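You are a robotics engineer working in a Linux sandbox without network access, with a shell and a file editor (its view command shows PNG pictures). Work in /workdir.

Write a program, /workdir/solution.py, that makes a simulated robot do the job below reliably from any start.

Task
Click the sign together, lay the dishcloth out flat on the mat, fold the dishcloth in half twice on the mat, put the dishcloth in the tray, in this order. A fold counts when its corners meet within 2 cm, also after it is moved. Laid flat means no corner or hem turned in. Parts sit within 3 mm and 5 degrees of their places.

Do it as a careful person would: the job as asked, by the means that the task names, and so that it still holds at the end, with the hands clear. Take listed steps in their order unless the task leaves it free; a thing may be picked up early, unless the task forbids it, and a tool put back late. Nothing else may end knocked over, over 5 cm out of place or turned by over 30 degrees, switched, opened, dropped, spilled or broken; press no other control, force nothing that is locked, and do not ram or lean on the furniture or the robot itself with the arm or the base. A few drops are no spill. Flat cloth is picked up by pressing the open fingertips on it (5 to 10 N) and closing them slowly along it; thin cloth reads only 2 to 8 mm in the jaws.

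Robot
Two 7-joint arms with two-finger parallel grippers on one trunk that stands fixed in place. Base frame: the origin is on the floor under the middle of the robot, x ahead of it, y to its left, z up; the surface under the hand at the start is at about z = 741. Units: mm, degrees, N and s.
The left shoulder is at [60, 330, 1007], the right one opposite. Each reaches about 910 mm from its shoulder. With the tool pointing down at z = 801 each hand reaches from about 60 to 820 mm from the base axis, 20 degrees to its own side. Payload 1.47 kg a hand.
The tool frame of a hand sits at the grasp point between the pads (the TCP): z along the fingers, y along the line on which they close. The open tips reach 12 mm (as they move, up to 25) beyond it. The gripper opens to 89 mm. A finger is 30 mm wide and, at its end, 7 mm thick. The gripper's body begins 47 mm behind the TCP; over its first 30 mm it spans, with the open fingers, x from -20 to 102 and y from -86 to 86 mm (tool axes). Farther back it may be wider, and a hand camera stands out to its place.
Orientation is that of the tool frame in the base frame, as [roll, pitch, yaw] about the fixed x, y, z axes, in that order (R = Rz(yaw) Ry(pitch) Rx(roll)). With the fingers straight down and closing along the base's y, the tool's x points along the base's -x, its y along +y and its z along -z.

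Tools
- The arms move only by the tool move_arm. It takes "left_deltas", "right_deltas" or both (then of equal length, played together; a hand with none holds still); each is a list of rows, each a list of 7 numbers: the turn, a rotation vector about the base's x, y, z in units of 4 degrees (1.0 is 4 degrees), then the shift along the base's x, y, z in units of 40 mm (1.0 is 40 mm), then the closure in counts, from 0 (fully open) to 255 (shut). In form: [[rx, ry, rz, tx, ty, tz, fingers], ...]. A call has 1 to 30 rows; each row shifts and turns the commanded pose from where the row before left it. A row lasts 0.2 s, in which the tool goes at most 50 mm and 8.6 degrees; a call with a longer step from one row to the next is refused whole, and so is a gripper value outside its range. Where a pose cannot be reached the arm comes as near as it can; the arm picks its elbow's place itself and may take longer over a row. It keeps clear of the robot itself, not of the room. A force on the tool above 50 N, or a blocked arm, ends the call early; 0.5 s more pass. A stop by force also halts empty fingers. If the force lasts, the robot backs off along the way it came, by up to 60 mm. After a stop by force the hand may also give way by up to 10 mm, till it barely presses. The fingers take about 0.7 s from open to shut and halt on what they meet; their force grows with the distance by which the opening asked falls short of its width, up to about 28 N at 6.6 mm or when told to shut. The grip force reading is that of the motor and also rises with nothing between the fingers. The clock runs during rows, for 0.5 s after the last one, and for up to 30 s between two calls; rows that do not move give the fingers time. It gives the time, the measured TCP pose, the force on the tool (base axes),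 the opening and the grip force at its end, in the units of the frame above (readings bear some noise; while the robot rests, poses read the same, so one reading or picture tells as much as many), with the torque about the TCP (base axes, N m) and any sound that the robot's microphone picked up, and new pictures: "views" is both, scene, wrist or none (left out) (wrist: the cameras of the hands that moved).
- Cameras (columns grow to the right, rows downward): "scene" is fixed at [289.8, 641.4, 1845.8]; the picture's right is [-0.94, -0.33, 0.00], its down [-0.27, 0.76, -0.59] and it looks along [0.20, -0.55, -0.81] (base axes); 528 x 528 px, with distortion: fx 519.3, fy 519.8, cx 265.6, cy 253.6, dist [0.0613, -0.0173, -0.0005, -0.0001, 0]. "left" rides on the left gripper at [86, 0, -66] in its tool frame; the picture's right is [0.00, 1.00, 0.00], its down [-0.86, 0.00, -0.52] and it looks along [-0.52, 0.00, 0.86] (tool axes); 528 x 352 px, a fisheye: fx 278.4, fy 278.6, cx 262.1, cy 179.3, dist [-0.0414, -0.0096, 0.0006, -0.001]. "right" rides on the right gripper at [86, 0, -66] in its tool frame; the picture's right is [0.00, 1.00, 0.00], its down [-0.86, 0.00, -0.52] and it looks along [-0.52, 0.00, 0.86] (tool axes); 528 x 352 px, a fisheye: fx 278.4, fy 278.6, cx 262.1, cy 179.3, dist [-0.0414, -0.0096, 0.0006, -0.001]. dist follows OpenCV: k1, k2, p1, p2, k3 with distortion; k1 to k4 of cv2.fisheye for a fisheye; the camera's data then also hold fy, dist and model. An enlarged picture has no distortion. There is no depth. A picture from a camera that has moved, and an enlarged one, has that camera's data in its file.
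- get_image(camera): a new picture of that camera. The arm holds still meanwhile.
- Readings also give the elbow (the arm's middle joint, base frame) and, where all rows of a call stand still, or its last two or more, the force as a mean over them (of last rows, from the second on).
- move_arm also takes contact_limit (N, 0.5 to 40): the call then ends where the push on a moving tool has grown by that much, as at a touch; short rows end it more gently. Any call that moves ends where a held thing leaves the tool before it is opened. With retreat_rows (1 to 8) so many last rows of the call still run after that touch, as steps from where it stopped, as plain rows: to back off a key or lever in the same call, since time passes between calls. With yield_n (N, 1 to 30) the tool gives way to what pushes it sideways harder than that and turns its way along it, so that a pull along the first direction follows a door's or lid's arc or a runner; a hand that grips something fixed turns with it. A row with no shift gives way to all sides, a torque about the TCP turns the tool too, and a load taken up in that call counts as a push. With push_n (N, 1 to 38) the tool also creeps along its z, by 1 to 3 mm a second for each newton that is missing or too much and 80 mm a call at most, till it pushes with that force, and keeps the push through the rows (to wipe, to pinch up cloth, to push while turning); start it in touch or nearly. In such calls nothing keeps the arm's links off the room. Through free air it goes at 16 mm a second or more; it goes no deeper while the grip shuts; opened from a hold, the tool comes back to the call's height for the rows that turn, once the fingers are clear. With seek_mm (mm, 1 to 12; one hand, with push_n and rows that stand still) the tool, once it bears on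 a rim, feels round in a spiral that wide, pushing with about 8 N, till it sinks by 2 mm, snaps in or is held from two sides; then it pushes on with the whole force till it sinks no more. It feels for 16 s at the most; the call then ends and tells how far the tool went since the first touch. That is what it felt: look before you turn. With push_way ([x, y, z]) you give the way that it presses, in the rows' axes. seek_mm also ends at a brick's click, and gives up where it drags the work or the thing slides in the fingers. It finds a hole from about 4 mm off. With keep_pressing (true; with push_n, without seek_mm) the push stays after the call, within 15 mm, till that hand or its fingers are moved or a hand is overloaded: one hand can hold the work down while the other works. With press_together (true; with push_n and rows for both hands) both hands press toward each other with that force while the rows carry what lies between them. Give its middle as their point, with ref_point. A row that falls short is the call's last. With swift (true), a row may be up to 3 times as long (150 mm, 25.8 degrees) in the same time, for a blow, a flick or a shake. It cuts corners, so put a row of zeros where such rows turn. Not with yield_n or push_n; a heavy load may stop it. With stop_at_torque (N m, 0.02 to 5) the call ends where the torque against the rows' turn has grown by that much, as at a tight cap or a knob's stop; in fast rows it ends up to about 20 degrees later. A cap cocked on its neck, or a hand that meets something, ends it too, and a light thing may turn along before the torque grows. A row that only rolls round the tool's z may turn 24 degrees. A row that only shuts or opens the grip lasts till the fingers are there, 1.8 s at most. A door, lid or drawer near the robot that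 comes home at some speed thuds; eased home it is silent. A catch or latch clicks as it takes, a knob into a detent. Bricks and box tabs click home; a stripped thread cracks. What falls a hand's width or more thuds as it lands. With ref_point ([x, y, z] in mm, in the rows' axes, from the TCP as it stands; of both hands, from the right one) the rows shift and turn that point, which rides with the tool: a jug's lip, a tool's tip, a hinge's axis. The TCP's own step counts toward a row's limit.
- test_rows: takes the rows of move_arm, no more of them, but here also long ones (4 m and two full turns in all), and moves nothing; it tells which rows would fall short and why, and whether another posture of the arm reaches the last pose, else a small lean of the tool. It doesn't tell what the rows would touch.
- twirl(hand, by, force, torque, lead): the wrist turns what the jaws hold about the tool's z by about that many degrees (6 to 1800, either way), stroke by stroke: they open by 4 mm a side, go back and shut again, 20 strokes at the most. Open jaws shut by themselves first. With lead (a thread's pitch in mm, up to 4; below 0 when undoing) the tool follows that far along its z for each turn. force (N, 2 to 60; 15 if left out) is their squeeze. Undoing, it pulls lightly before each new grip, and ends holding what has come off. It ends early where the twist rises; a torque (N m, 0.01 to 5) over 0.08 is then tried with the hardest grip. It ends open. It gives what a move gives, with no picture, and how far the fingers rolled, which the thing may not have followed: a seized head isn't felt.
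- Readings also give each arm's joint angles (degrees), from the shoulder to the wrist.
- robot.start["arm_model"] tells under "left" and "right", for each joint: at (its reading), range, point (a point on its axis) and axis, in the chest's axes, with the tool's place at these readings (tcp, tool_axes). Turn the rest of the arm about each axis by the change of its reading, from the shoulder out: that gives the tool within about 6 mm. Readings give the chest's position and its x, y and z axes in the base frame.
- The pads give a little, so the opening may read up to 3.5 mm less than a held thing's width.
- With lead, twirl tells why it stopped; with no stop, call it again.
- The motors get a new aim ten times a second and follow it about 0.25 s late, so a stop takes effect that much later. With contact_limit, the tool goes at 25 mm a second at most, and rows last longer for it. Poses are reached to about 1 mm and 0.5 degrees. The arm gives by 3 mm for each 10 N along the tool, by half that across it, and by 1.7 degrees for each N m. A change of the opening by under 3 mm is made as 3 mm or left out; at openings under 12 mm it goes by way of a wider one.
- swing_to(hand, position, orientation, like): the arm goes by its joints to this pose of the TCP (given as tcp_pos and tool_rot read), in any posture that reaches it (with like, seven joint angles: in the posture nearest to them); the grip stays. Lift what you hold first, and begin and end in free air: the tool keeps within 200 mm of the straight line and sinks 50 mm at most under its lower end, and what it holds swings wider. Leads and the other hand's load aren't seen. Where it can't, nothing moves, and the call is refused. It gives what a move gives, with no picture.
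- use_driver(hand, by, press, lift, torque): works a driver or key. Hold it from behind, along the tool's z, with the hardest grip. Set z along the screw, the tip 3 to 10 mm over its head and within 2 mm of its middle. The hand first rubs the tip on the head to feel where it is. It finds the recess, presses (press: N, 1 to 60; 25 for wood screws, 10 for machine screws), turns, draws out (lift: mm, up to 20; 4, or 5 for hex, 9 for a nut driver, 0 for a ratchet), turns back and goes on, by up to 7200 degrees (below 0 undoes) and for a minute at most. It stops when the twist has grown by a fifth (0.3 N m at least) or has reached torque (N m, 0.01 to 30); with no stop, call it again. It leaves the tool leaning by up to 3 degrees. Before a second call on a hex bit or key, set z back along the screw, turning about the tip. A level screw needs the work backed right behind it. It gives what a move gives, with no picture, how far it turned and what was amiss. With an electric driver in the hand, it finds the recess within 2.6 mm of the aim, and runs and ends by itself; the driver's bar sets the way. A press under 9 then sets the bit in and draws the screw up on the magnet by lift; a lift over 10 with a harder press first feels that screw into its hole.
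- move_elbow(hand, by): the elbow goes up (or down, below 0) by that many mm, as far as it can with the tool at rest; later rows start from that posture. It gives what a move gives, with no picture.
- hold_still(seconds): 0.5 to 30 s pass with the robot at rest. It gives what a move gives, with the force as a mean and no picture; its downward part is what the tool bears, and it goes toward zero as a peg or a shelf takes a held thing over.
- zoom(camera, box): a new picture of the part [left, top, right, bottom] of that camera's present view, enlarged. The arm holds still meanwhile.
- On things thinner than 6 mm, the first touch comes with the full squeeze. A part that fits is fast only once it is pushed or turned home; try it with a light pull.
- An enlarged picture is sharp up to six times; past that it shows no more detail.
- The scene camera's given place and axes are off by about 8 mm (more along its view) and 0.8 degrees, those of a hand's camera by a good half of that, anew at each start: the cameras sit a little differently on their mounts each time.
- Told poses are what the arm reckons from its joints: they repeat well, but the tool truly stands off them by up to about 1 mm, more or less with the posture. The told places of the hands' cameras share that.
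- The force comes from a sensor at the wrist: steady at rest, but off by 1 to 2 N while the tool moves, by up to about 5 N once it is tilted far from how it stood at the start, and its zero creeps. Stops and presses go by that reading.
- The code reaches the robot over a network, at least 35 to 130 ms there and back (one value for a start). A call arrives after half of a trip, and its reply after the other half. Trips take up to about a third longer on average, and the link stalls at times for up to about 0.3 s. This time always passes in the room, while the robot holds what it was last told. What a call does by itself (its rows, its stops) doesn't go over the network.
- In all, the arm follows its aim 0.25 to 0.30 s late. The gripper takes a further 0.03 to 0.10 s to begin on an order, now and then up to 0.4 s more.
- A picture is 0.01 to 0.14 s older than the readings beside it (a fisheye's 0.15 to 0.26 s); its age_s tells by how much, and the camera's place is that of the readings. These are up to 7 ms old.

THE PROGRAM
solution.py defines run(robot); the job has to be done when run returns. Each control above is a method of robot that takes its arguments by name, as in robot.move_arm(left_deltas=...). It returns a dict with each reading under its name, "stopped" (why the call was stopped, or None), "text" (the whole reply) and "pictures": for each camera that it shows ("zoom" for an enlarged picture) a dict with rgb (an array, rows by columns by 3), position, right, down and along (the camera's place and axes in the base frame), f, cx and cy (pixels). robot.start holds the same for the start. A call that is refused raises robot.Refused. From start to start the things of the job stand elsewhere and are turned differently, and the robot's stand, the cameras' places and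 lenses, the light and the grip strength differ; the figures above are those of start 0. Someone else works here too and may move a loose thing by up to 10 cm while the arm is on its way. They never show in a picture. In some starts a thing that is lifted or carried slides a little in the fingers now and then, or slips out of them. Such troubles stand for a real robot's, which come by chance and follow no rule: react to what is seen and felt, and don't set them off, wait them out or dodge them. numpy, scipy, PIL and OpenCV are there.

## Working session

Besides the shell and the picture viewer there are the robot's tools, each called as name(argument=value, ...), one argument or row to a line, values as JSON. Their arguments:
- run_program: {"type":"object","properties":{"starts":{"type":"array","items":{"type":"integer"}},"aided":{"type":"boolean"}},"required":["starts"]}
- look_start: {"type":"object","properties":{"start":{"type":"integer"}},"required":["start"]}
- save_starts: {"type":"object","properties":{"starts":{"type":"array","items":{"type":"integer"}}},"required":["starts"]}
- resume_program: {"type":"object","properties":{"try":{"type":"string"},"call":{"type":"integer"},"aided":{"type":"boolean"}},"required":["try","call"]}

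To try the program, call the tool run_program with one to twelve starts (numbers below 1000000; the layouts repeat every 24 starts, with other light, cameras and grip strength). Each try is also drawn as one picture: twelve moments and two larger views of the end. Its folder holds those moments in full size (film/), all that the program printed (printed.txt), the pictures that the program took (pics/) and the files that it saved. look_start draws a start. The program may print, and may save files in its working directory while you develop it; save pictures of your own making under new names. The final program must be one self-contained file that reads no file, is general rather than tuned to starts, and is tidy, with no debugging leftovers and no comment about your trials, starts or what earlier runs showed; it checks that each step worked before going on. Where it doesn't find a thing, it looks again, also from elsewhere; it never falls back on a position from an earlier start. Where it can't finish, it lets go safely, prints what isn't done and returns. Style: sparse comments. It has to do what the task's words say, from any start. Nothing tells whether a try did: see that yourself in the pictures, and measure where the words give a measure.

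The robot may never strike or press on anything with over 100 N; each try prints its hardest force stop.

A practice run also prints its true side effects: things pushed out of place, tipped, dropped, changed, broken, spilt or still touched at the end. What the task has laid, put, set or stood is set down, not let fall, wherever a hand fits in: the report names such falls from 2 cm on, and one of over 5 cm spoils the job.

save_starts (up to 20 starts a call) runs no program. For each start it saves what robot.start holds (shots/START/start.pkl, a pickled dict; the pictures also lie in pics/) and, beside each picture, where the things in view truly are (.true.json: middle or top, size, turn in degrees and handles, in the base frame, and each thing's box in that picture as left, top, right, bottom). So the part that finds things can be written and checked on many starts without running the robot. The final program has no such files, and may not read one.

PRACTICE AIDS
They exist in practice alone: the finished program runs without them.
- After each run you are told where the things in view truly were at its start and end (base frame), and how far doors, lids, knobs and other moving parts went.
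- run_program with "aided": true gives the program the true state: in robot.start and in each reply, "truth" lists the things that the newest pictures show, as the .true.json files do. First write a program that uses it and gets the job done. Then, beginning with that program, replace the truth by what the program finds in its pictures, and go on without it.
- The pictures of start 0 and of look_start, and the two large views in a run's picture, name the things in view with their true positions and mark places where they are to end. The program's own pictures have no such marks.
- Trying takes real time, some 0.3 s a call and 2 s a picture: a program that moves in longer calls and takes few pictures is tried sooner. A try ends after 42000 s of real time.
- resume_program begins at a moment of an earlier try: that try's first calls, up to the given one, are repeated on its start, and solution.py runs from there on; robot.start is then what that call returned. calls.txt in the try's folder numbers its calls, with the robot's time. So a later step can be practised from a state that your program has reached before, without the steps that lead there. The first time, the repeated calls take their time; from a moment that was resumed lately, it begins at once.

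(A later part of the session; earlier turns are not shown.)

```bash
cd /workdir && cat src/g_sign.py src/j_main.py
```

```text
# ---------------------------------------------------------------- handling the parts

SEATS = ((Post, Foot, (32, 0, 14)), (Post, Foot, (-32, 0, 14)), (Frame, Foot, (0, 0, 74)),
         (Card, Frame, (0, 0, 17)), (Clip, Card, (0, 0, 50)))


def locate(rig, kind):
    """A loose part of this kind; the table is searched again, and from under the cloth, if none is known."""
    for shift in (0, 60, -60, None):
        for part in sorted(rig.all(kind), key=lambda part: part.fumbled):
            if not part.host:
                if part.confirmed or inspect(rig, part):
                    if part.touches_cloth and kind is not Card:
                        uncover(rig)
                    if part.confirmed or inspect(rig, part):
                        return part
                rig.parts.remove(part)
        if shift is None:
            raise Hopeless(f"the {kind.__name__.lower()} was not found")
        if shift == 60 or not (shift or rig.dropped):
            uncover(rig)
        rig.doubted = []
        take_stock(rig, list(look_over(rig, shift)), [kind])


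def pick(hand, part, grip):
    p, R = compose(part.pose, grip.take)
    part.confirmed, part.fumbled = False, part.fumbled + 1
    hand.other.park()
    hand.grip(opening_for(grip.width))
    hand.go(p + Z * HOVER, R)
    if settle_on(hand.rig, part, [hand.eye.zoom(part.centre, 130)], 4) < max(0.3, 0.82 - 0.2 * part.fumbled):
        raise Failed(f"the {part.name} has been moved")
    p, R = compose(part.pose, grip.take)
    hand.move(p + Z * 35, R, rest=1)
    hand.play(hand.line(p, step=5), contact_limit=5)
    if hand.p[2] < p[2] + 3:
        hand.grip(0)
    if not -4.5 < hand.width - grip.width < 2.5 or hand.width < 0.3:
        hand.grip(opening_for(grip.width))
        hand.move(hand.aim_p + Z * HOVER)
        part.missed += 1
        raise Failed(f"the {part.name} was not gripped")
    R = hand.R @ grip.hold[1].T
    part.place(hand.p - R @ grip.hold[0], R, holder=hand)
    hand.held, hand.squeezed = part, float(hand.width)
    hand.move(hand.aim_p + Z * 18, step=4)
    hand.move(hand.aim_p + Z * (HOVER - 18), step=12)


def still_held(hand):
    if hand.width < hand.squeezed - min(2, hand.squeezed / 2):
        part, hand.held, hand.rig.dropped = hand.held, None, True
        part.place(at(part.p, TABLE), turn(Z, hand.outward(part.p) + 90))
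        raise Failed(f"the {part.name} slipped out of the fingers")


def tool_for(hand, pose):
    """The pose of the tool that brings the held part to this pose."""
    p, R = hand.held.local
    return pose[0] - pose[1] @ R.T @ p, pose[1] @ R.T


def let_go(hand, pose, host=None):
    hand.grip(opening_for(hand.squeezed))
    part, hand.held = hand.held, None
    part.place(*pose, host=host)
    top = max(piece[:, 2].max() for piece in part.pieces())
    hand.move(at(hand.aim_p, max(hand.aim_p[2] + HOVER, top + 40)), step=12)


def set_down(hand, pose):
    p, R = tool_for(hand, pose)
    hand.go(p + Z * HOVER, R)
    still_held(hand)
    hand.move(p + Z * 14)
    hand.play(hand.line(p - Z * 3, step=3), contact_limit=2.5)
    let_go(hand, pose)


def watch(hand, point):
    """Brings the other camera to look at the point along this hand's closing line; returns the cameras that see it."""
    watcher = hand.other
    watcher.grip(89)
    spots = watcher.eye.vantages(point, watcher.outward(point) + np.arange(-60, 61, 20), (50, 65, 78), (270, 340), 8)
    arm = hand.body(hand.q[None], hand.width)[0]
    arm = arm[arm[:, 3] > 10]

    def drawback(spot):
        camera = spot[0] + spot[1] @ watcher.eye.place
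        line = np.linspace(camera, point, 12)[:-1, None]
        gap = (norm(line - arm[:, :3]) - arm[:, 3]).min()
        return (spot[3] + 12 * (1 - abs(unit(point - camera) @ hand.R[:, 1])) + max(0, 30 - gap) / 4
                + max(0, 45 - watcher.room(spot[2][None], 89)[0]) / 4)

    for spot in sorted(spots, key=drawback)[:3]:
        try:
            watcher.go(*spot[:3])
            return [hand.eye, watcher.eye]
        except Failed:
            continue
    return [hand.eye]


def find_in_fingers(hand, views):
    """Measures the held part, which may have slid or turned between the pads."""
    part, (p, R), fits = hand.held, hand.held.pose, []
    for slid, twist in itertools.product((0, 8, 16), (0, 10, -10)):
        spin = turn(hand.R[:, 1], twist)
        part.place(hand.p + spin @ (p - hand.p) - Z * slid, spin @ R, hand)
        fits.append((measure(hand.rig, part, views, (4, 0.5, 4), (0.3, 4, 0.3), axes=hand.R) + 0.08 * (not fits), part.pose))
        if fits[0][0] > 0.93:
            break
    support, pose = max(fits, key=lambda way: way[0])
    part.place(*(pose if support > 0.45 else (p, R)), hand)
    if support <= 0.45:
        raise Failed(f"the {part.name} is not seen in the fingers")


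def sight_in(hand, eyes, foot, host):
    """Measures the held part and the sign with both cameras; along the sign the watching one alone compares the two."""
    rig, part = hand.rig, hand.held
    near = [eye.zoom(part.centre, 140) for eye in eyes]
    find_in_fingers(hand, near)
    whole = [eye.zoom((foot.centre + host.centre) / 2, 170 + host.p[2] - TABLE) for eye in eyes]
    if settle_on(rig, foot, whole, 6) < (0.35 if foot.confirmed else 0.5):
        raise Failed("the foot has been moved")
    if host is not foot:
        measure(rig, host, [eye.zoom(host.centre, 140) for eye in eyes], (0, 0.7, 0.7), (0.7, 0.3, 0.5), (3, 2, 1, 0.6), host.R)
    if type(part) in (Card, Clip):
        for thing, views in ((part, near), (foot, whole)):
            measure(rig, thing, views[-1:], (2, 0, 0), (0, 0, 0), (3, 2, 1, 0.6), foot.R)


def click_in(hand, foot, host, seat):
    """Fits the held part into its seat, which is given in the host's frame."""
    part = hand.held
    p, R = tool_for(hand, compose(host.pose, seat))
    hand.other.park()
    hand.go(p + Z * HOVER, R)
    still_held(hand)
    eyes = watch(hand, (part.centre + compose(host.pose, seat)[0]) / 2)
    sight_in(hand, eyes, foot, host)
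    pose = compose(host.pose, seat)
    p, R = tool_for(hand, pose)
    for along, across in ((0, 0), (0, 1), (0, -1), (1.3, 0), (-1.3, 0), (0, 2), (0, -2)):
        hand.home_in(p + host.R @ (along, across, 0) + Z * (part.travel + 5), R)
        zero = hand.force
        hand.play(hand.line(hand.aim_p - Z * (part.travel + 6), step=2), contact_limit=3)
        dbg(part.name, along, across, 'left', hand.p - p, hand.force)  #dbg
        if hand.p[2] > p[2] + part.resists:
            bear_down(hand, zero, 6, p[2])
            dbg('  pushed', hand.p - p, hand.force)  #dbg
        if hand.p[2] < p[2] + part.resists:
            break
    else:
        raise Failed(f"the {part.name} does not go in")
    home = bear_down(hand, zero, part.takes, p[2] - 5)
    let_go(hand, pose, host)
    if not home:
        press_home(hand.rig, part)


def bear_down(hand, zero, limit, lowest):
    """Pushes straight down till a click is heard or the limit is reached, then eases off; tells whether it got so far.

    Under load the arm gives outward and pitches, which would jam the part; each step takes that back.
    """
    p, R, aim_R, home = hand.p, hand.R, hand.aim_R, False
    way = -Z - 0.27 * heading(hand.outward(p))
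    for _ in range(20):
        sideways = at(0.3 * (hand.force - zero) + (p - hand.p) * (0.3 if hand.held else 1), 0)
        step = (hand.aim_p + min(3.5, limit / 3) * way + sideways, R @ hand.R.T @ hand.aim_R, None)
        stopped = hand.play([step, (None, None, None)])
        dbg2('     ', (hand.p - p).round(1), (hand.force - zero).round(1), stopped or '', 'snap' if 'snap' in hand.rig.reading['text'] else '')  #dbg
        home = "snap" in hand.rig.reading["text"] or (hand.force - zero)[2] > limit
        if home or stopped or hand.p[2] < lowest:
            break
    hand.play(hand.line(hand.p, aim_R, rows=4))
    return home


def press_home(rig, part):
    """Presses on the part from above with the shut fingertips, or with their lower edge where the tool has to lean."""
    top, lift, ways = part.p + part.R[:, 2] * part.crown, Z * (part.height - part.crown + 30), []
    tilts = np.repeat((0, 15, 30), 4)
    tools = np.array([tool(bearing(part.R[:, 0]) + spin, tilt) for spin, tilt in zip(itertools.cycle((0, 90, 180, 270)), tilts)])
    places = top - tools[:, :, 2] * tip(0) + tools[:, :, 0] * 14 * (tilts > 0)[:, None]
    for hand in rig.hands:
        q, strain = hand.chain.postures(places, tools)
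        strain = np.maximum(strain, hand.chain.solve(places + lift, tools, q, relax=0)[1])
        cost = strain + tilts / 5 + 100 * (hand.room(q, 0, [other for other in rig.parts if other.host], alone=True) < 5)
        cost += 50 * (part.crown < part.height) * (np.abs(tools[:, :, 0] @ part.R[:, 0]) > 0.5) * (tilts > 0)
        ways.append((cost.min(), hand, places[cost.argmin()], tools[cost.argmin()]))
    _, hand, p, R = min(ways, key=lambda way: way[0])
    hand.other.park()
    hand.grip(0)
    hand.go(p + lift, R)
    hand.home_in(p + Z * 14, R)
    zero = hand.force
    hand.play(hand.line(hand.aim_p - Z * 17, step=3), contact_limit=3)
    dbg('press left', hand.p - p, hand.side, round(np.degrees(np.arccos(-R[2, 2]))))  #dbg
    home = bear_down(hand, zero, 38, p[2] - 6)
    hand.move(p + lift)
    return home


def proudness(rig, part):
    """How far a fitted part stands above its seat; None if it is not seen there."""
    foot = rig.all(Foot)[0]
    seat, place = part.local, foot.local
    hands = sorted(rig.hands, key=lambda hand: norm(part.p - hand.chain.shoulder))
    for hand in hands:
        spots = hand.eye.vantages(part.centre, hand.outward(part.p) + np.arange(-40, 41, 20), (50, 65), (260,), alone=True)
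        for spot in sorted(spots, key=lambda spot: spot[3] + 6 * abs(spot[1][:, 0] @ foot.R[:, 0]) - 4 * spot[1][2, 2])[:1]:
            hand.other.park()
            hand.grip(89)
            hand.go(*spot[:3])
            views = [hand.eye.zoom((part.centre + foot.centre) / 2, 150 + part.p[2] - TABLE)]
            rig.parts.remove(part)
            settle_on(rig, foot, views, 4)
            rig.parts.append(part)
            support = measure(rig, part, views, (1.5, 0.5, 5), (0.5, 1.5, 0.5), axes=part.R)
            proud, part.local, foot.local = part.local[0][2] - seat[0][2], seat, place
            dbg('check', part.name, round(support, 2), round(proud, 1))  #dbg
            if support > 0.5:
                return proud
    return None


def back_off(rig):
    """Takes both hands up and away from whatever they are close to."""
    for hand in rig.hands:
        hand.aim_p, hand.aim_R = hand.p, hand.R
        if hand.held is None and hand.opening < 20:
            hand.grip(45)
        if hand.room(hand.q[None], hand.width, alone=True)[0] < 25:
            hand.play(hand.line(hand.p + Z * 60, step=12))


def free_spot(rig):
    spots = np.array([rig.mat[0] + (dx, dy, 0) for dx in (0, -70, 60) for dy in (-40, -130, 40)])
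    return spots[np.minimum(rig.clearance(np.c_[spots, np.zeros(len(spots))][:, None], floor=False), 130).argmax()]


def make_sure(rig, part):
    """Looks at a fitted part and presses it home if it stands proud."""
    for _ in range(3):
        proud = proudness(rig, part)
        if proud is None:
            rig.parts.remove(part)
            rig.dropped = True
            raise Failed(f"the {part.name} is not in its place")
        if proud < 2:
            return
        press_home(rig, part)
    raise Hopeless(f"the {part.name} does not go home")


def mount(rig, kind, host, place):
    """Gets one part into its place on the host, picking up from wherever a failed attempt has left off."""
    foot, seat, troubles = rig.all(Foot)[0], (np.array(place, float), np.eye(3)), 0
    foot.confirmed = False
    for _ in range(14):
        hand = next((hand for hand in rig.hands if hand.held), None)
        fitted = [part for part in rig.all(kind) if part.host and norm(part.local[0] - place) < 10]
        try:
            if fitted:
                return make_sure(rig, fitted[0])
            if hand:
                still_held(hand)
                if not inspect(rig, foot):
                    raise Failed("the foot was not found")
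                if troubles % 2 == 0 and hand.held.rests(foot.p):
                    put_aside(hand)
                    continue
            else:
                part = locate(rig, kind)
                way = part.missed < 2 and plan(rig, part, compose(host.pose, seat), free_spot(rig))
                if not way:
                    part.confirmed, part.missed = False, 0
                    stance = way_out(rig, part, free_spot(rig))
                    dbg('DRAG', part.name, stance.hand.side, stance.cost, fmt(part.centre), fmt(stance.track[-1][0] - stance.track[0][0]), fmt(stance.track[0][1] * 100))  #dbg
                    slide([stance], 10)
                    part.place(part.p + stance.track[-1][0] - stance.track[0][0], part.R)
                    continue
                hand, grip, pose, final = way
                dbg('PLAN', part.name, hand.side, final)  #dbg
                pick(hand, part, grip)
                if not final:
                    set_down(hand, pose)
                    continue
                seat = seat[0], host.R.T @ pose[1]
            click_in(hand, foot, host, seat)
        except Failed as why:
            print(f"Trying again: {why}.")
            troubles += 1
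            back_off(rig)
    raise Hopeless(f"the {kind.__name__.lower()} could not be fitted")


def put_aside(hand):
    """Sets the held part down on the mat in the way that suits the arm best."""
    part = hand.held
    rests = part.rests(free_spot(hand.rig)) or Part.rests(part, free_spot(hand.rig))
    rests += [(p, R @ turn(Z, spin)) for p, R in rests for spin in part.spins if type(part) is Post]
    hold = (-part.local[1].T @ part.local[0], part.local[1].T)
    hand.held = None
    cost = effort(hand, [Grip(hold, hold, hand.squeezed, True, 0)], rests, part)[0]
    hand.held = part
    if not np.isfinite(cost.min()):
        raise Failed(f"the {part.name} cannot be set down")
    hand.other.park()
    set_down(hand, rests[cost.argmin()])


def build_sign(rig):
    for kind, host, place in SEATS:
        mount(rig, kind, next(part for part in rig.all(host) if host is Foot or part.host), place)


# ---------------------------------------------------------------- the job

def persist(rig, step, *arguments):
    """Runs a step, which begins by looking, until it has worked."""
    for attempt in range(3):
        try:
            return step(rig, attempt, *arguments)
        except Failed as why:
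            print(f"Trying again: {why}.")
            back_off(rig)
    raise Hopeless("it failed three times")


def first_fold(rig, attempt):
    cloth = lay_out(rig, rig.mat[0] + Y * (0 if attempt else 350))
    rig.left_to_do.pop("laying the cloth out", None)
    with contextlib.suppress(Failed):
        see_tray(rig)
    place, yaw = strip_place(rig)
    dbg('place', fmt(place - rig.mat[0]), round(yaw)); ORDER[:] = [ORDER[i] for i in (1, 2, 3, 0)]  #dbg
    fold_lengthwise(rig, cloth, place, yaw)
    return place


def second_fold(rig, attempt, place):
    strip = see_cloth(rig, place, HALF)
    report(rig, strip, 'strip')  #dbg
    if not strip.is_neat(0.88 - 0.03 * attempt):
        raise Failed("the first fold is not neat")
    return fold_across(rig, strip)


def into_tray(rig, attempt, place):
    see_tray(rig)
    quarter = see_cloth(rig, place, QUARTER)
    report(rig, quarter, 'quarter'); rig.right.eye.zoom(quarter.p, 260)  #dbg
    if not quarter.is_neat(0.88 - 0.03 * attempt):
        raise Failed("the second fold is not neat")
    rig.left_to_do.pop("folding the cloth", None)
    put_away(rig, quarter, CFG['bite'] + 3 * attempt)


def check_tray(rig, attempt):
    laid = Cloth(see_tray(rig), QUARTER)
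    report(rig, laid, 'tray'); rig.right.eye.zoom(laid.p, 300)  #dbg
    if laid.match < 0.7:
        raise Hopeless("the cloth does not lie folded in the tray")


def withdraw(rig):
    """Sets down whatever is still held and takes the hands away."""
    for hand in rig.hands:
        with contextlib.suppress(Failed):
            if hand.held:
                put_aside(hand)
    for hand in rig.hands * 2:
        with contextlib.suppress(Failed):
            back_off(rig)
            hand.park()


def do_sign(rig):
    build_sign(rig)
    rig.left_to_do.pop("clicking the sign together")


def do_cloth(rig):
    place = persist(rig, first_fold)
    place = persist(rig, second_fold, place)
    persist(rig, into_tray, place)
    persist(rig, check_tray)
    rig.left_to_do.pop("putting the cloth in the tray")


def run(robot):
    rig = Rig(robot)
    rig.left_to_do = dict.fromkeys(("clicking the sign together", "laying the cloth out", "folding the cloth", "putting the cloth in the tray"))
    try:
        survey(rig)
        do_sign(rig)
        keep(rig); sign_report(rig)  #dbg
        do_cloth(rig)
    except (Failed, Hopeless) as why:
        print(f"Stopped: {why}.")
    withdraw(rig)
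    print(f"Not done: {'; '.join(rig.left_to_do)}." if rig.left_to_do else "Done.")
```

```bash
cd /workdir && cat src/b_view.py src/c_fit.py src/d_parts.py
```

```text
# ---------------------------------------------------------------- cameras

class View:
    """A hand camera's picture; the mount is a turn and a shift that correct the told camera, in tool axes."""

    def __init__(self, picture, p, R, width, mount=np.zeros(6)):
        self.picture, self.p, self.R, self.width = picture, p, R, float(width)
        self.rgb = picture["rgb"].astype(np.float32)
        self.size = np.array(self.rgb.shape[1::-1])
        self.focal = np.array([picture["f"], picture.get("fy", picture["f"])])
        self.middle = np.array([picture["cx"], picture["cy"]])
        self.fisheye = picture["dist"] if picture.get("model") == "fisheye" else None
        self.mounted(mount)

    def mounted(self, mount):
        self.mount = mount
        twist = Rotation.from_rotvec(self.R @ mount[3:], degrees=True).as_matrix()
        self.origin = self.picture["position"] + self.R @ mount[:3]
        self.axes = np.array([self.picture[k] for k in ("right", "down", "along")]) @ twist.T
        return self

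    def project(self, points):
        q = (points - self.origin) @ self.axes.T
        if self.fisheye is None:
            return q[..., :2] / np.maximum(q[..., 2:], 1) * self.focal + self.middle
        r = norm(q[..., :2])[..., None] + 1e-9
        angle = np.minimum(np.arctan2(r, q[..., 2:]), 1.4)
        return q[..., :2] / r * angle * np.polyval([*self.fisheye[::-1], 1], angle ** 2) * self.focal + self.middle

    def rays(self, pixels):
        q = (np.asarray(pixels, float) - self.middle) / self.focal
        if self.fisheye is None:
            return unit(np.concatenate([q, np.ones_like(q[..., :1])], -1)) @ self.axes
        angle = r = norm(q)[..., None] + 1e-9
        for _ in range(6):
            angle = r / np.polyval([*self.fisheye[::-1], 1], angle ** 2)
        return np.concatenate([q / r * np.sin(angle), np.cos(angle)], -1) @ self.axes

    def onto(self, pixels, z):
        rays = self.rays(pixels)
        return self.origin + rays * (z - self.origin[2]) / np.minimum(rays[..., 2:], -1e-3)


class Eye:
    def __init__(self, hand):
        self.hand, self.mount, self.calibrated = hand, np.zeros(6), False
        start = hand.rig.robot.start
        first = start["pictures"].get(hand.side) or hand.rig.call("get_image", camera=hand.side)["pictures"][hand.side]
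        self.lens = View(first, hand.p, hand.R, hand.width)
        self.place = hand.R.T @ (first["position"] - hand.p)
        self.axis = hand.R.T @ first["along"]

    def view(self, picture):
        return View(picture, self.hand.p, self.hand.R, self.hand.width, self.mount)

    def wide(self):
        self.hand.rig.settle()
        return self.view(self.hand.rig.call("get_image", camera=self.hand.side)["pictures"][self.hand.side])

    def zoom(self, point, size):
        """An enlarged picture about this many millimetres across."""
        hand, lens = self.hand, self.lens.mounted(self.mount)
        hand.rig.settle()
        point = lens.p + lens.R @ hand.R.T @ (point - hand.p)
        half = np.clip(np.arctan(size / 2 / norm(point - lens.origin)) * lens.focal[0], 30, lens.size[1] / 2 - 1)
        middle = np.clip(lens.project(point), half, lens.size - half)
        box = [int(v) for v in (*(middle - half), *(middle + half))]
        return self.view(hand.rig.call("zoom", camera=hand.side, box=box)["pictures"]["zoom"])

    def pose(self, point, R, distance, pitch=0.0):
        """Where the TCP has to be to see the point at this distance, so many degrees above the picture's middle."""
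        return point - R @ (turn(Y, pitch) @ self.axis * distance + self.place)

    def vantages(self, point, azimuths, tilts, distances, pitch=12.0, alone=False):
        """Reachable, clear poses (p, R, q, strain) from which the point is seen."""
        hand = self.hand
        poses = [(self.pose(point, tool(azimuth, tilt), distance, pitch), tool(azimuth, tilt))
                 for azimuth in azimuths for tilt in tilts for distance in distances]
        q, strain = hand.chain.postures(*map(np.array, zip(*poses)))
        clear = hand.room(q, 89, alone=alone) > 12
        return [(*pose, q[i], strain[i]) for i, pose in enumerate(poses) if clear[i] and strain[i] < 9]
# ---------------------------------------------------------------- outlines

def block(x, y, z):
    return np.array(list(itertools.product(x, y, z)), float)


def barrel(rings, x=0.0):
    """A convex body of revolution about z, from (radius, height) pairs."""
    return np.array([(x + r * cos(a), r * sin(a), z) for r, z in rings for a in range(0, 360, 15)])


def fingers(width):
    w, t = width / 2, tip(width)
    pieces = (block((-15, 15), (w, w + 7), (t - 40, t)), block((-10, 10), (w + 7, w + 14), (t - 40, t - 13)),
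              block((-18, 18), (w - 1, w + 21), (t - 52, t - 33)), block((-19, 19), (max(w - 8, 2), w + 34), (t - 66, t - 50)),
              block((-20, 20), (max(w - 22, 0), w + 52), (t - 90, t - 62)))
    return [piece * (1, side, 1) for piece in pieces for side in (1, -1)]


PALM = [block((-52, 38), (-52, 52), (-260, -46)), block((30, 110), (-20, 20), (-125, -60))]


def placed(pieces, p, R):
    return [piece @ R.T + p for piece in pieces]


def stencil(view, pieces, margin=0.0):
    """The pixels that convex pieces cover, grown by a margin in pixels."""
    mask = np.zeros(view.rgb.shape[:2], np.uint8)
    for piece in pieces:
        ahead = piece[(piece - view.origin) @ view.axes[2] > 5]
        if len(ahead):
            hull = cv2.convexHull(np.clip(view.project(ahead) * 8, -30000, 30000).round().astype(np.int32))
            cv2.fillConvexPoly(mask, hull, 1, shift=3)
    return cv2.distanceTransform(1 - mask, cv2.DIST_L2, 3) <= margin


def own_hand(view, margin):
    return stencil(view, placed(fingers(view.width), view.p, view.R), margin)


def sample(image, pixels):
    pixels = np.asarray(pixels, np.float32)
    flat = pixels.reshape(len(pixels), -1, 2)
    values = cv2.remap(image.astype(np.float32), flat, None, cv2.INTER_LINEAR, borderMode=cv2.BORDER_REPLICATE)
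    return values.reshape(pixels.shape[:-1] + image.shape[2:])


def outline(view, pieces, screens, spacing):
    """Points on the outline of convex pieces that no screening box hides, and the outward normals in the picture."""
    flat = [view.project(piece).astype(np.float32) for piece in pieces]
    orders = [cv2.convexHull(corners, returnPoints=False)[:, 0] for corners in flat]
    points, normals = [], []
    for i, (piece, order) in enumerate(zip(pieces, orders)):
        for a, b in zip(order, np.roll(order, -1)):
            n = int(norm(piece[b] - piece[a]) / spacing + 0.6)
            along = flat[i][b] - flat[i][a]
            if n == 0 or norm(along) < 1.5:
                continue
            normal = unit([along[1], -along[0]])
            line = piece[a] + (piece[b] - piece[a]) * (ramp(n) - 0.5 / n)[:, None]
            for point, outside in zip(line, (view.project(line) + 2 * normal).tolist()):
                if all(j == i or cv2.pointPolygonTest(flat[j][orders[j]], outside, False) < 0 for j in range(len(pieces))):
                    points.append(point)
                    normals.append(normal)
    points, normals = np.reshape(points, (-1, 3)), np.reshape(normals, (-1, 2))
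    pixels = view.project(points)
    shown = ((pixels > 3) & (pixels < view.size - 4)).all(1)
    for box in screens:
        shown &= ~box.hides(view.origin, points, 1.5)
    return points[shown], normals[shown]


def edges(likeness, pixels, normals, reach):
    """Offset and height of the steepest fall in likeness along each normal; with several kinds of likeness any counts."""
    t = np.arange(-int(reach) - 4, int(reach) + 5)
    across = normals[:, None, None, ::-1] * (1, -1) * np.array([-2, 0, 2])[:, None]
    profile = sample(likeness, pixels[:, None, None] + normals[:, None, None] * t[:, None, None] + across).mean(2)
    fall = (profile[:, :-6] + 2 * profile[:, 1:-5] + 2 * profile[:, 2:-4]
            - 2 * profile[:, 4:-2] - 2 * profile[:, 5:-1] - profile[:, 6:]) / 5
    fall, t = fall if likeness.ndim == 2 else norm(np.maximum(fall, 0)), t[3:-3]
    best = 1 + (fall * (1 - 0.3 * (t / t[-1]) ** 2))[:, 1:-1].argmax(1)
    a, b, c = (fall[np.arange(len(best)), best + k] for k in (-1, 0, 1))
    return t[best] + np.clip((a - c) / (2 * np.minimum(a - 2 * b + c, -1e-6)), -1, 1), b


def fit(sights, p, R, freedom, reaches=(6, 4, 2, 1, 0.7), slack=0.0, contrast=0.12, spacing=1.5):
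    """Moves a model till its outline lies on the edges in the pictures.

    A sight is (view, likeness, screens, pieces); freedom is how far the model may be expected to shift and turn
    along its own axes, slack how far true edges may lie off it. Returns the pose and the share of the outline that an edge confirms.
    """
    freedom, state, support = np.array(freedom, float), np.zeros(6), 0.0

    def pose(v):
        return p + R @ (v[:3] * freedom[:3]), R @ Rotation.from_rotvec(v[3:] * freedom[3:], degrees=True).as_matrix()

    for reach in reaches:
        p1, R1 = pose(state)
        found, heights = [], []
        for view, likeness, screens, pieces in sights:
            points, normals = outline(view, placed(pieces, p1, R1), screens, spacing)
            if len(points):
                scale = view.focal[0] / norm(points - view.origin)
                offsets, height = edges(likeness, view.project(points), normals, max(2, (reach + slack) * scale.mean()))
                found.append((view, (points - p1) @ R1, view.project(points) + normals * offsets[:, None], normals / scale[:, None]))
                heights.append(height)
        if sum(map(len, heights)) < 12:
            return p1, R1, 0.0
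        heights = np.concatenate(heights)
        weights = np.clip(heights / contrast - 0.5, 0, 1)

        def misses(v):
            p2, R2 = pose(v)
            return np.concatenate([((view.project(local @ R2.T + p2) - target) * normal).sum(1) for view, local, target, normal in found])

        for _ in range(4):
            miss = misses(state)
            J = np.stack([(misses(state + 1e-3 * d) - miss) / 1e-3 for d in np.eye(6)], 1)
            weight = weights / (1 + (miss / (0.3 * reach + 2 * slack)) ** 2) ** 2 / (0.6 * reach) ** 2
            state = state - np.linalg.solve(J.T @ (J * weight[:, None]) + np.eye(6), J.T @ (weight * miss) + state)
        if reach >= 1:
            support = np.mean((np.abs(misses(state)) < reach + slack) & (heights > contrast))
    return *pose(state), support


# ---------------------------------------------------------------- the parts of the sign

def tint(weights):
    """A likeness made of weighted sums of the logarithms of red, green and blue."""
    return lambda view: np.log(cv2.GaussianBlur(view.rgb, (0, 0), 0.7) + 4) @ np.float32(weights)


def gleam(view):
    """Steel differs from the ground in hue and is lighter than its own shadow; its highlights are cut off."""
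    light = tint((0.4, 0.3, 0.3))(view)
    ground = np.log(cv2.medianBlur(np.uint8(view.rgb @ (0.4, 0.3, 0.3)), 151) + 4.0)
    return np.dstack([HUE(view), 0.95 * np.minimum(light - ground, 0.12)])


Grip = collections.namedtuple("Grip", "take hold width firm drawback")
WARM, RED, YELLOW, DARK = map(tint, ((1, 0, -1), (1, -1, 0), (0, 1, -1), (1, 0, -1.7)))
SOOTY = tint(((1, 3.5), (0, -3.5), (-1.7, 0)))
HUE = tint(np.kron(((1.5, 0.75), (0, -1.5), (-1.5, 0.75)), (1, -1)))
ANY = tint(np.kron(((0.3, 1, 0.5), (0.3, 0, -1), (0.3, -1, 0.5)), (1, -1)))


class Part:
    """Its own x runs along it and its z points up in the finished sign; the origin is in the middle of its underside."""

    solid, handles, spins = [], [], (0, 180)
    travel, resists, takes, slack = 11, 6, 37, 0
    shade, levels, core, lies, raised, facing = "black", (0.4,), 1, [(np.eye(3), 0)], 0, 0

    def __init__(self, p, R):
        self.holder, self.host, self.local = None, None, (np.array(p, float), R)
        self.confirmed, self.touches_cloth, self.fumbled, self.missed = False, False, 0, 0

    @property
    def pose(self):
        carrier = self.holder or self.host
        return self.local if carrier is None else (carrier.p + carrier.R @ self.local[0], carrier.R @ self.local[1])

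    def place(self, p, R, holder=None, host=None):
        self.holder, self.host = holder, host
        carrier = holder or host
        self.local = (p, R) if carrier is None else (carrier.R.T @ (p - carrier.p), carrier.R.T @ R)

    p = property(lambda self: self.pose[0])
    R = property(lambda self: self.pose[1])
    height = property(lambda self: max(piece[:, 2].max() for piece in self.solid))
    centre = property(lambda self: self.p + self.R[:, 2] * self.height / 2)
    crown = height
    name = property(lambda self: type(self).__name__.lower())

    def stands_on(self, other):
        return self is other or (self.host is not None and self.host.stands_on(other))

    def pieces(self):
        return placed(self.solid, *self.pose)

    def boxes(self):
        return boxed(self.solid, *self.pose)

    def balls(self):
        balls = np.vstack([balls_in(piece.min(0) - 1, piece.max(0) + 1, 6) for piece in self.solid])
        return np.c_[balls[:, :3] @ self.local[1].T + self.local[0], balls[:, 3]]

    def look(self):
        """The pieces whose outline shows in a picture, and the likeness that shows it."""
        return self.solid, DARK

    def guesses(self):
        """The poses that a rough sighting leaves open."""
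        return [(self.p + self.R @ shift, self.R) for shift in (0 * Y, 5 * Y, -5 * Y)]

    def read(self, view):
        """Settles what the outline leaves open."""

    def rests(self, spot):
        """Poses in which it can be put aside."""
        return [(spot, turn(Z, yaw)) for yaw in range(0, 360, 30)]

    def shifts(self, spot):
        """Poses in which a toppled part lies with its top toward the robot, so that a hand can stand it up."""
        spins = [turn(Z, yaw - bearing(self.R[:, 2])) for yaw in range(135, 226, 15) if abs(self.R[2, 2]) < 0.5]
        return [(at(spot, self.centre[2] + 1) + spin @ (self.p - self.centre), spin @ self.R) for spin in spins]

    def stances(self):
        """The orientations that it may take on as the fingers close, each with its drawback."""
        return [(self.R, 0.0)]

    def leans(self):
        return range(-60, 61, 10)

    def grips(self):
        p, R = self.pose
        floor = min(piece[:, 2].min() for piece in self.pieces())
        grips = []
        for (middle, size, firm), (stance, drawback), axis in itertools.product(self.handles, self.stances(), range(3)):
            width = size[axis]
            if abs(stance[2, axis]) > 0.3 or width > 80:
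                continue
            for y, lean in itertools.product((stance[:, axis], -stance[:, axis]), self.leans()):
                z = turn(y, lean) @ unit(y * y[2] - Z)
                axes = np.stack([np.cross(y, z), y, z], 1)
                tips = p + stance @ middle + 10 * z
                lowest = tips[2] - 15 * abs(axes[2, 0]) - (width / 2 + 12) * abs(y[2])
                tcp = tips + Z * max(0, floor + 1.3 - lowest) - tip(width) * z
                awkward = drawback + (width > 40) + 2 * (not firm) + (lean / 45) ** 2 * (self.name != "post")
                grips.append(Grip((R.T @ (tcp - p), R.T @ axes), (stance.T @ (tcp - p), stance.T @ axes),
                                  width, firm and width < 40, awkward))
        return grips


class Foot(Part):
    solid = [block((-55, 55), (-27.5, 27.5), (0, 14)), *(barrel([(4.4, 14), (4.4, 25)], x) for x in (-32, 32))]
    face = np.vstack([block((d - 55, 55 - d), (d - 27.5, 27.5 - d), (z,)) for d, z in ((0.25, 11.3), (0.9, 13), (3, 14))])

    def look(self):
        return [self.face], WARM


class Post(Part):
    """Polished: only what faces up shows, for the rest mirrors the table."""

    solid = [barrel([(9, 0), (9, 60)]), barrel([(4.4, 60), (4.4, 68.5), (3, 71)])]
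    handles = [((0, 0, 35), (18, 18, 71), True), ((0, 0, 14), (18, 18, 99), False), ((0, 0, 52), (18, 18, 99), False)]
    spins, shade, levels, core, lies = range(0, 360, 20), "steel", (0.8,), (0.85, 0.65, 1), [(turn(Y, 90), 0), (np.eye(3), 0.3)]
    upright = property(lambda self: self.R[2, 2] > 0.8)
    slack = property(lambda self: 0 if self.upright else 0.6)

    def look(self):
        if self.upright:
            return self.solid, ANY
        up = self.R[2]
        side = unit(np.cross(up, Z))
        arc = [s * side * across + up * height for across, height in ((7.4, 3), (6.4, 6.4), (3.4, 8.3)) for s in (1, -1)]
        return [np.array([q * scale + Z * z for q in arc for z in ends]) for scale, ends in ((1, (0, 60)), (0.55, (60, 70.5)))], gleam

    def guesses(self):
        ways = [self.R] if self.upright else [self.R, turn(Z, 180) @ self.R]
        return [(self.centre - R[:, 2] * back, R) for R in ways for back in ((35.5,) if self.upright else (18, 27, 36, 45))]

    def rests(self, spot):
        return [(spot + Z * 9 - heading(yaw) * 35, turn(Z, yaw) @ turn(Y, 90)) for yaw in range(0, 360, 30)]

    def stances(self):
        if self.upright:
            return [(self.R @ turn(Z, spin), 0.0) for spin in range(0, 90, 15)]
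        level = turn(Z, bearing(self.R[:, 2])) @ turn(Y, 90)
        return [(level @ turn(Z, spin), (spin / 9) ** 2) for spin in (-14, -7, 0, 7, 14)]

    def leans(self):
        return (-70, -55, 55, 70) if self.upright else (-35, -20, 0, 20, 35)


class Frame(Part):
    solid = [block((-46.7, 46.7), (-9.8, 9.8), (0, 17)), *(block((38 * s, 47 * s), (-4.4, 4.4), (17, 55.5)) for s in (1, -1))]
    handles = [((0, 0, 8.5), (94, 20, 17), True), *(((x, 0, 42), (9, 99, 99), False) for x in (42.5, -42.5))]
    crown, levels, lies = 17, (0.28, 0.6), [(np.eye(3), 0), (turn(X, 90), 0.15)]

    def look(self):
        return self.solid, DARK if self.holder or self.host or self.R[2, 2] > 0.9 else SOOTY


class Card(Part):
    solid, travel, resists, takes = [block((-42, 42), (-0.8, 0.8), (0, 60))], 39, 22, 10
    handles = [((0, 0, 49), (84, 2, 22), True)]
    shade, levels, raised, facing = "yellow", (0.3, 0.6, 0.9), 8, 0.5

    def look(self):
        return [block((-42, 42), (-0.7, 0.7), (0 if self.holder or self.host else 13, 60))], YELLOW

    def rests(self, spot):
        return []

    def stances(self):
        return [(turn(Z, bearing(self.R[:, 0])) @ turn(X, lean), (lean / 4) ** 2) for lean in (-6, -3, 0, 3, 6)]


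class Clip(Part):
    solid, travel, resists = [block((-34.8, 34.8), (-5.9, 5.9), (0, 29.7))], 10, 9.5
    handles = [((0, 0, 18), (70, 12, 99), True), ((0, 0, 15), (99, 99, 30), False)]
    shade, levels, lies = "red", (0.5, 0.9), [(np.eye(3), 0), (turn(X, 90), 0.15)]

    def look(self):
        return self.solid, RED

    def read(self, view):
        """Lying on its side, it shows its lettering toward its top."""
        if abs(self.R[2, 1]) > 0.5:
            lines = np.array([block(range(-18, 19), (6 * self.R[2, 1],), (z,)) for z in (7, 23)])
            lower, upper = sample(RED(view), view.project(lines @ self.R.T + self.p)).mean(1)
            if lower < upper:
                self.place(2 * self.centre - self.p, turn(Z, 180) @ self.R)


def screens(rig, part):
    """What may stand between a camera and this part."""
    return ([box for other in rig.parts if other is not part for box in other.boxes()] + rig.fixtures.get("block", [])
            + [box for hand in rig.hands for box in boxed(fingers(hand.width) + PALM, hand.p, hand.R)])


def measure(rig, part, views, shift, twist, reaches=(8, 5, 3, 2, 1, 0.6), axes=np.eye(3)):
    """Fits the part and all on it to the pictures; it may shift and twist by about so much along the given axes."""
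    (p, R), pivot, sights = part.pose, part.centre, []
    for member in (other for other in rig.parts if other.stands_on(part)):
        pieces, likeness = member.look()
        local = [(piece - pivot) @ axes for piece in placed(pieces, *member.pose)]
        sights += [(view, likeness(view), screens(rig, member), local) for view in views]
    p1, R1, support = fit(sights, pivot, axes, np.maximum([*shift, *twist], 0.01), reaches, part.slack)
    if support > 0.35:
        part.place(p1 + R1 @ axes.T @ (p - pivot), R1 @ axes.T @ R, part.holder, part.host)
    return support


def calibrate(hand, foot):
    """Finds how the camera really sits on the hand, from views of the foot's top."""
    eye, p, R = hand.eye, at(foot.p, TABLE), foot.R
    hand.other.park()
    spots = eye.vantages(p, hand.outward(p) + np.arange(-90, 91, 30), (15, 35, 55), (215, 260))
    chosen = sorted(spots, key=lambda spot: spot[3])[:1]
    for _ in range(min(6, len(spots) - 1)):
        chosen.append(max(spots, key=lambda spot: min(norm(turn_between(spot[1], other[1])) for other in chosen) - spot[3]))
    seen = []
    for spot in sorted(chosen, key=lambda spot: spot[2][6]):
        hand.go(*spot[:3])
        view = eye.zoom(p, 165)
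        p1, R1, support = fit([(view, WARM(view), screens(hand.rig, foot), [foot.face])], p, R,
                              (8, 8, 8, 2, 2, 3), (16, 12, 8, 5, 3, 2, 1, 0.6, 0.4), spacing=2)
        if support > 0.6:
            seen.append((view, view.project(foot.face @ R1.T + p1)))
    if len(seen) < 4:
        raise Failed("the foot is not where it was seen")

    def misses(v):
        face = foot.face @ (turn(Z, v[9]) @ R).T + p + v[6:9]
        return np.ravel([(view.mounted(v[:6]).project(face) - corners) * norm(p - view.origin) / view.focal[0]
                         for view, corners in seen])

    v = least_squares(lambda v: np.r_[misses(v) / 0.4, v[:3] / 4, v[3:6] / 0.4, v[8] / 0.5], np.zeros(10), loss="soft_l1").x
    if misses(v).std() > 0.8:
        raise Failed("the views of the foot do not agree")
    eye.mount, eye.calibrated = v[:6], True
    foot.place(at(p + v[6:9], TABLE), turn(Z, v[9]) @ R)
```

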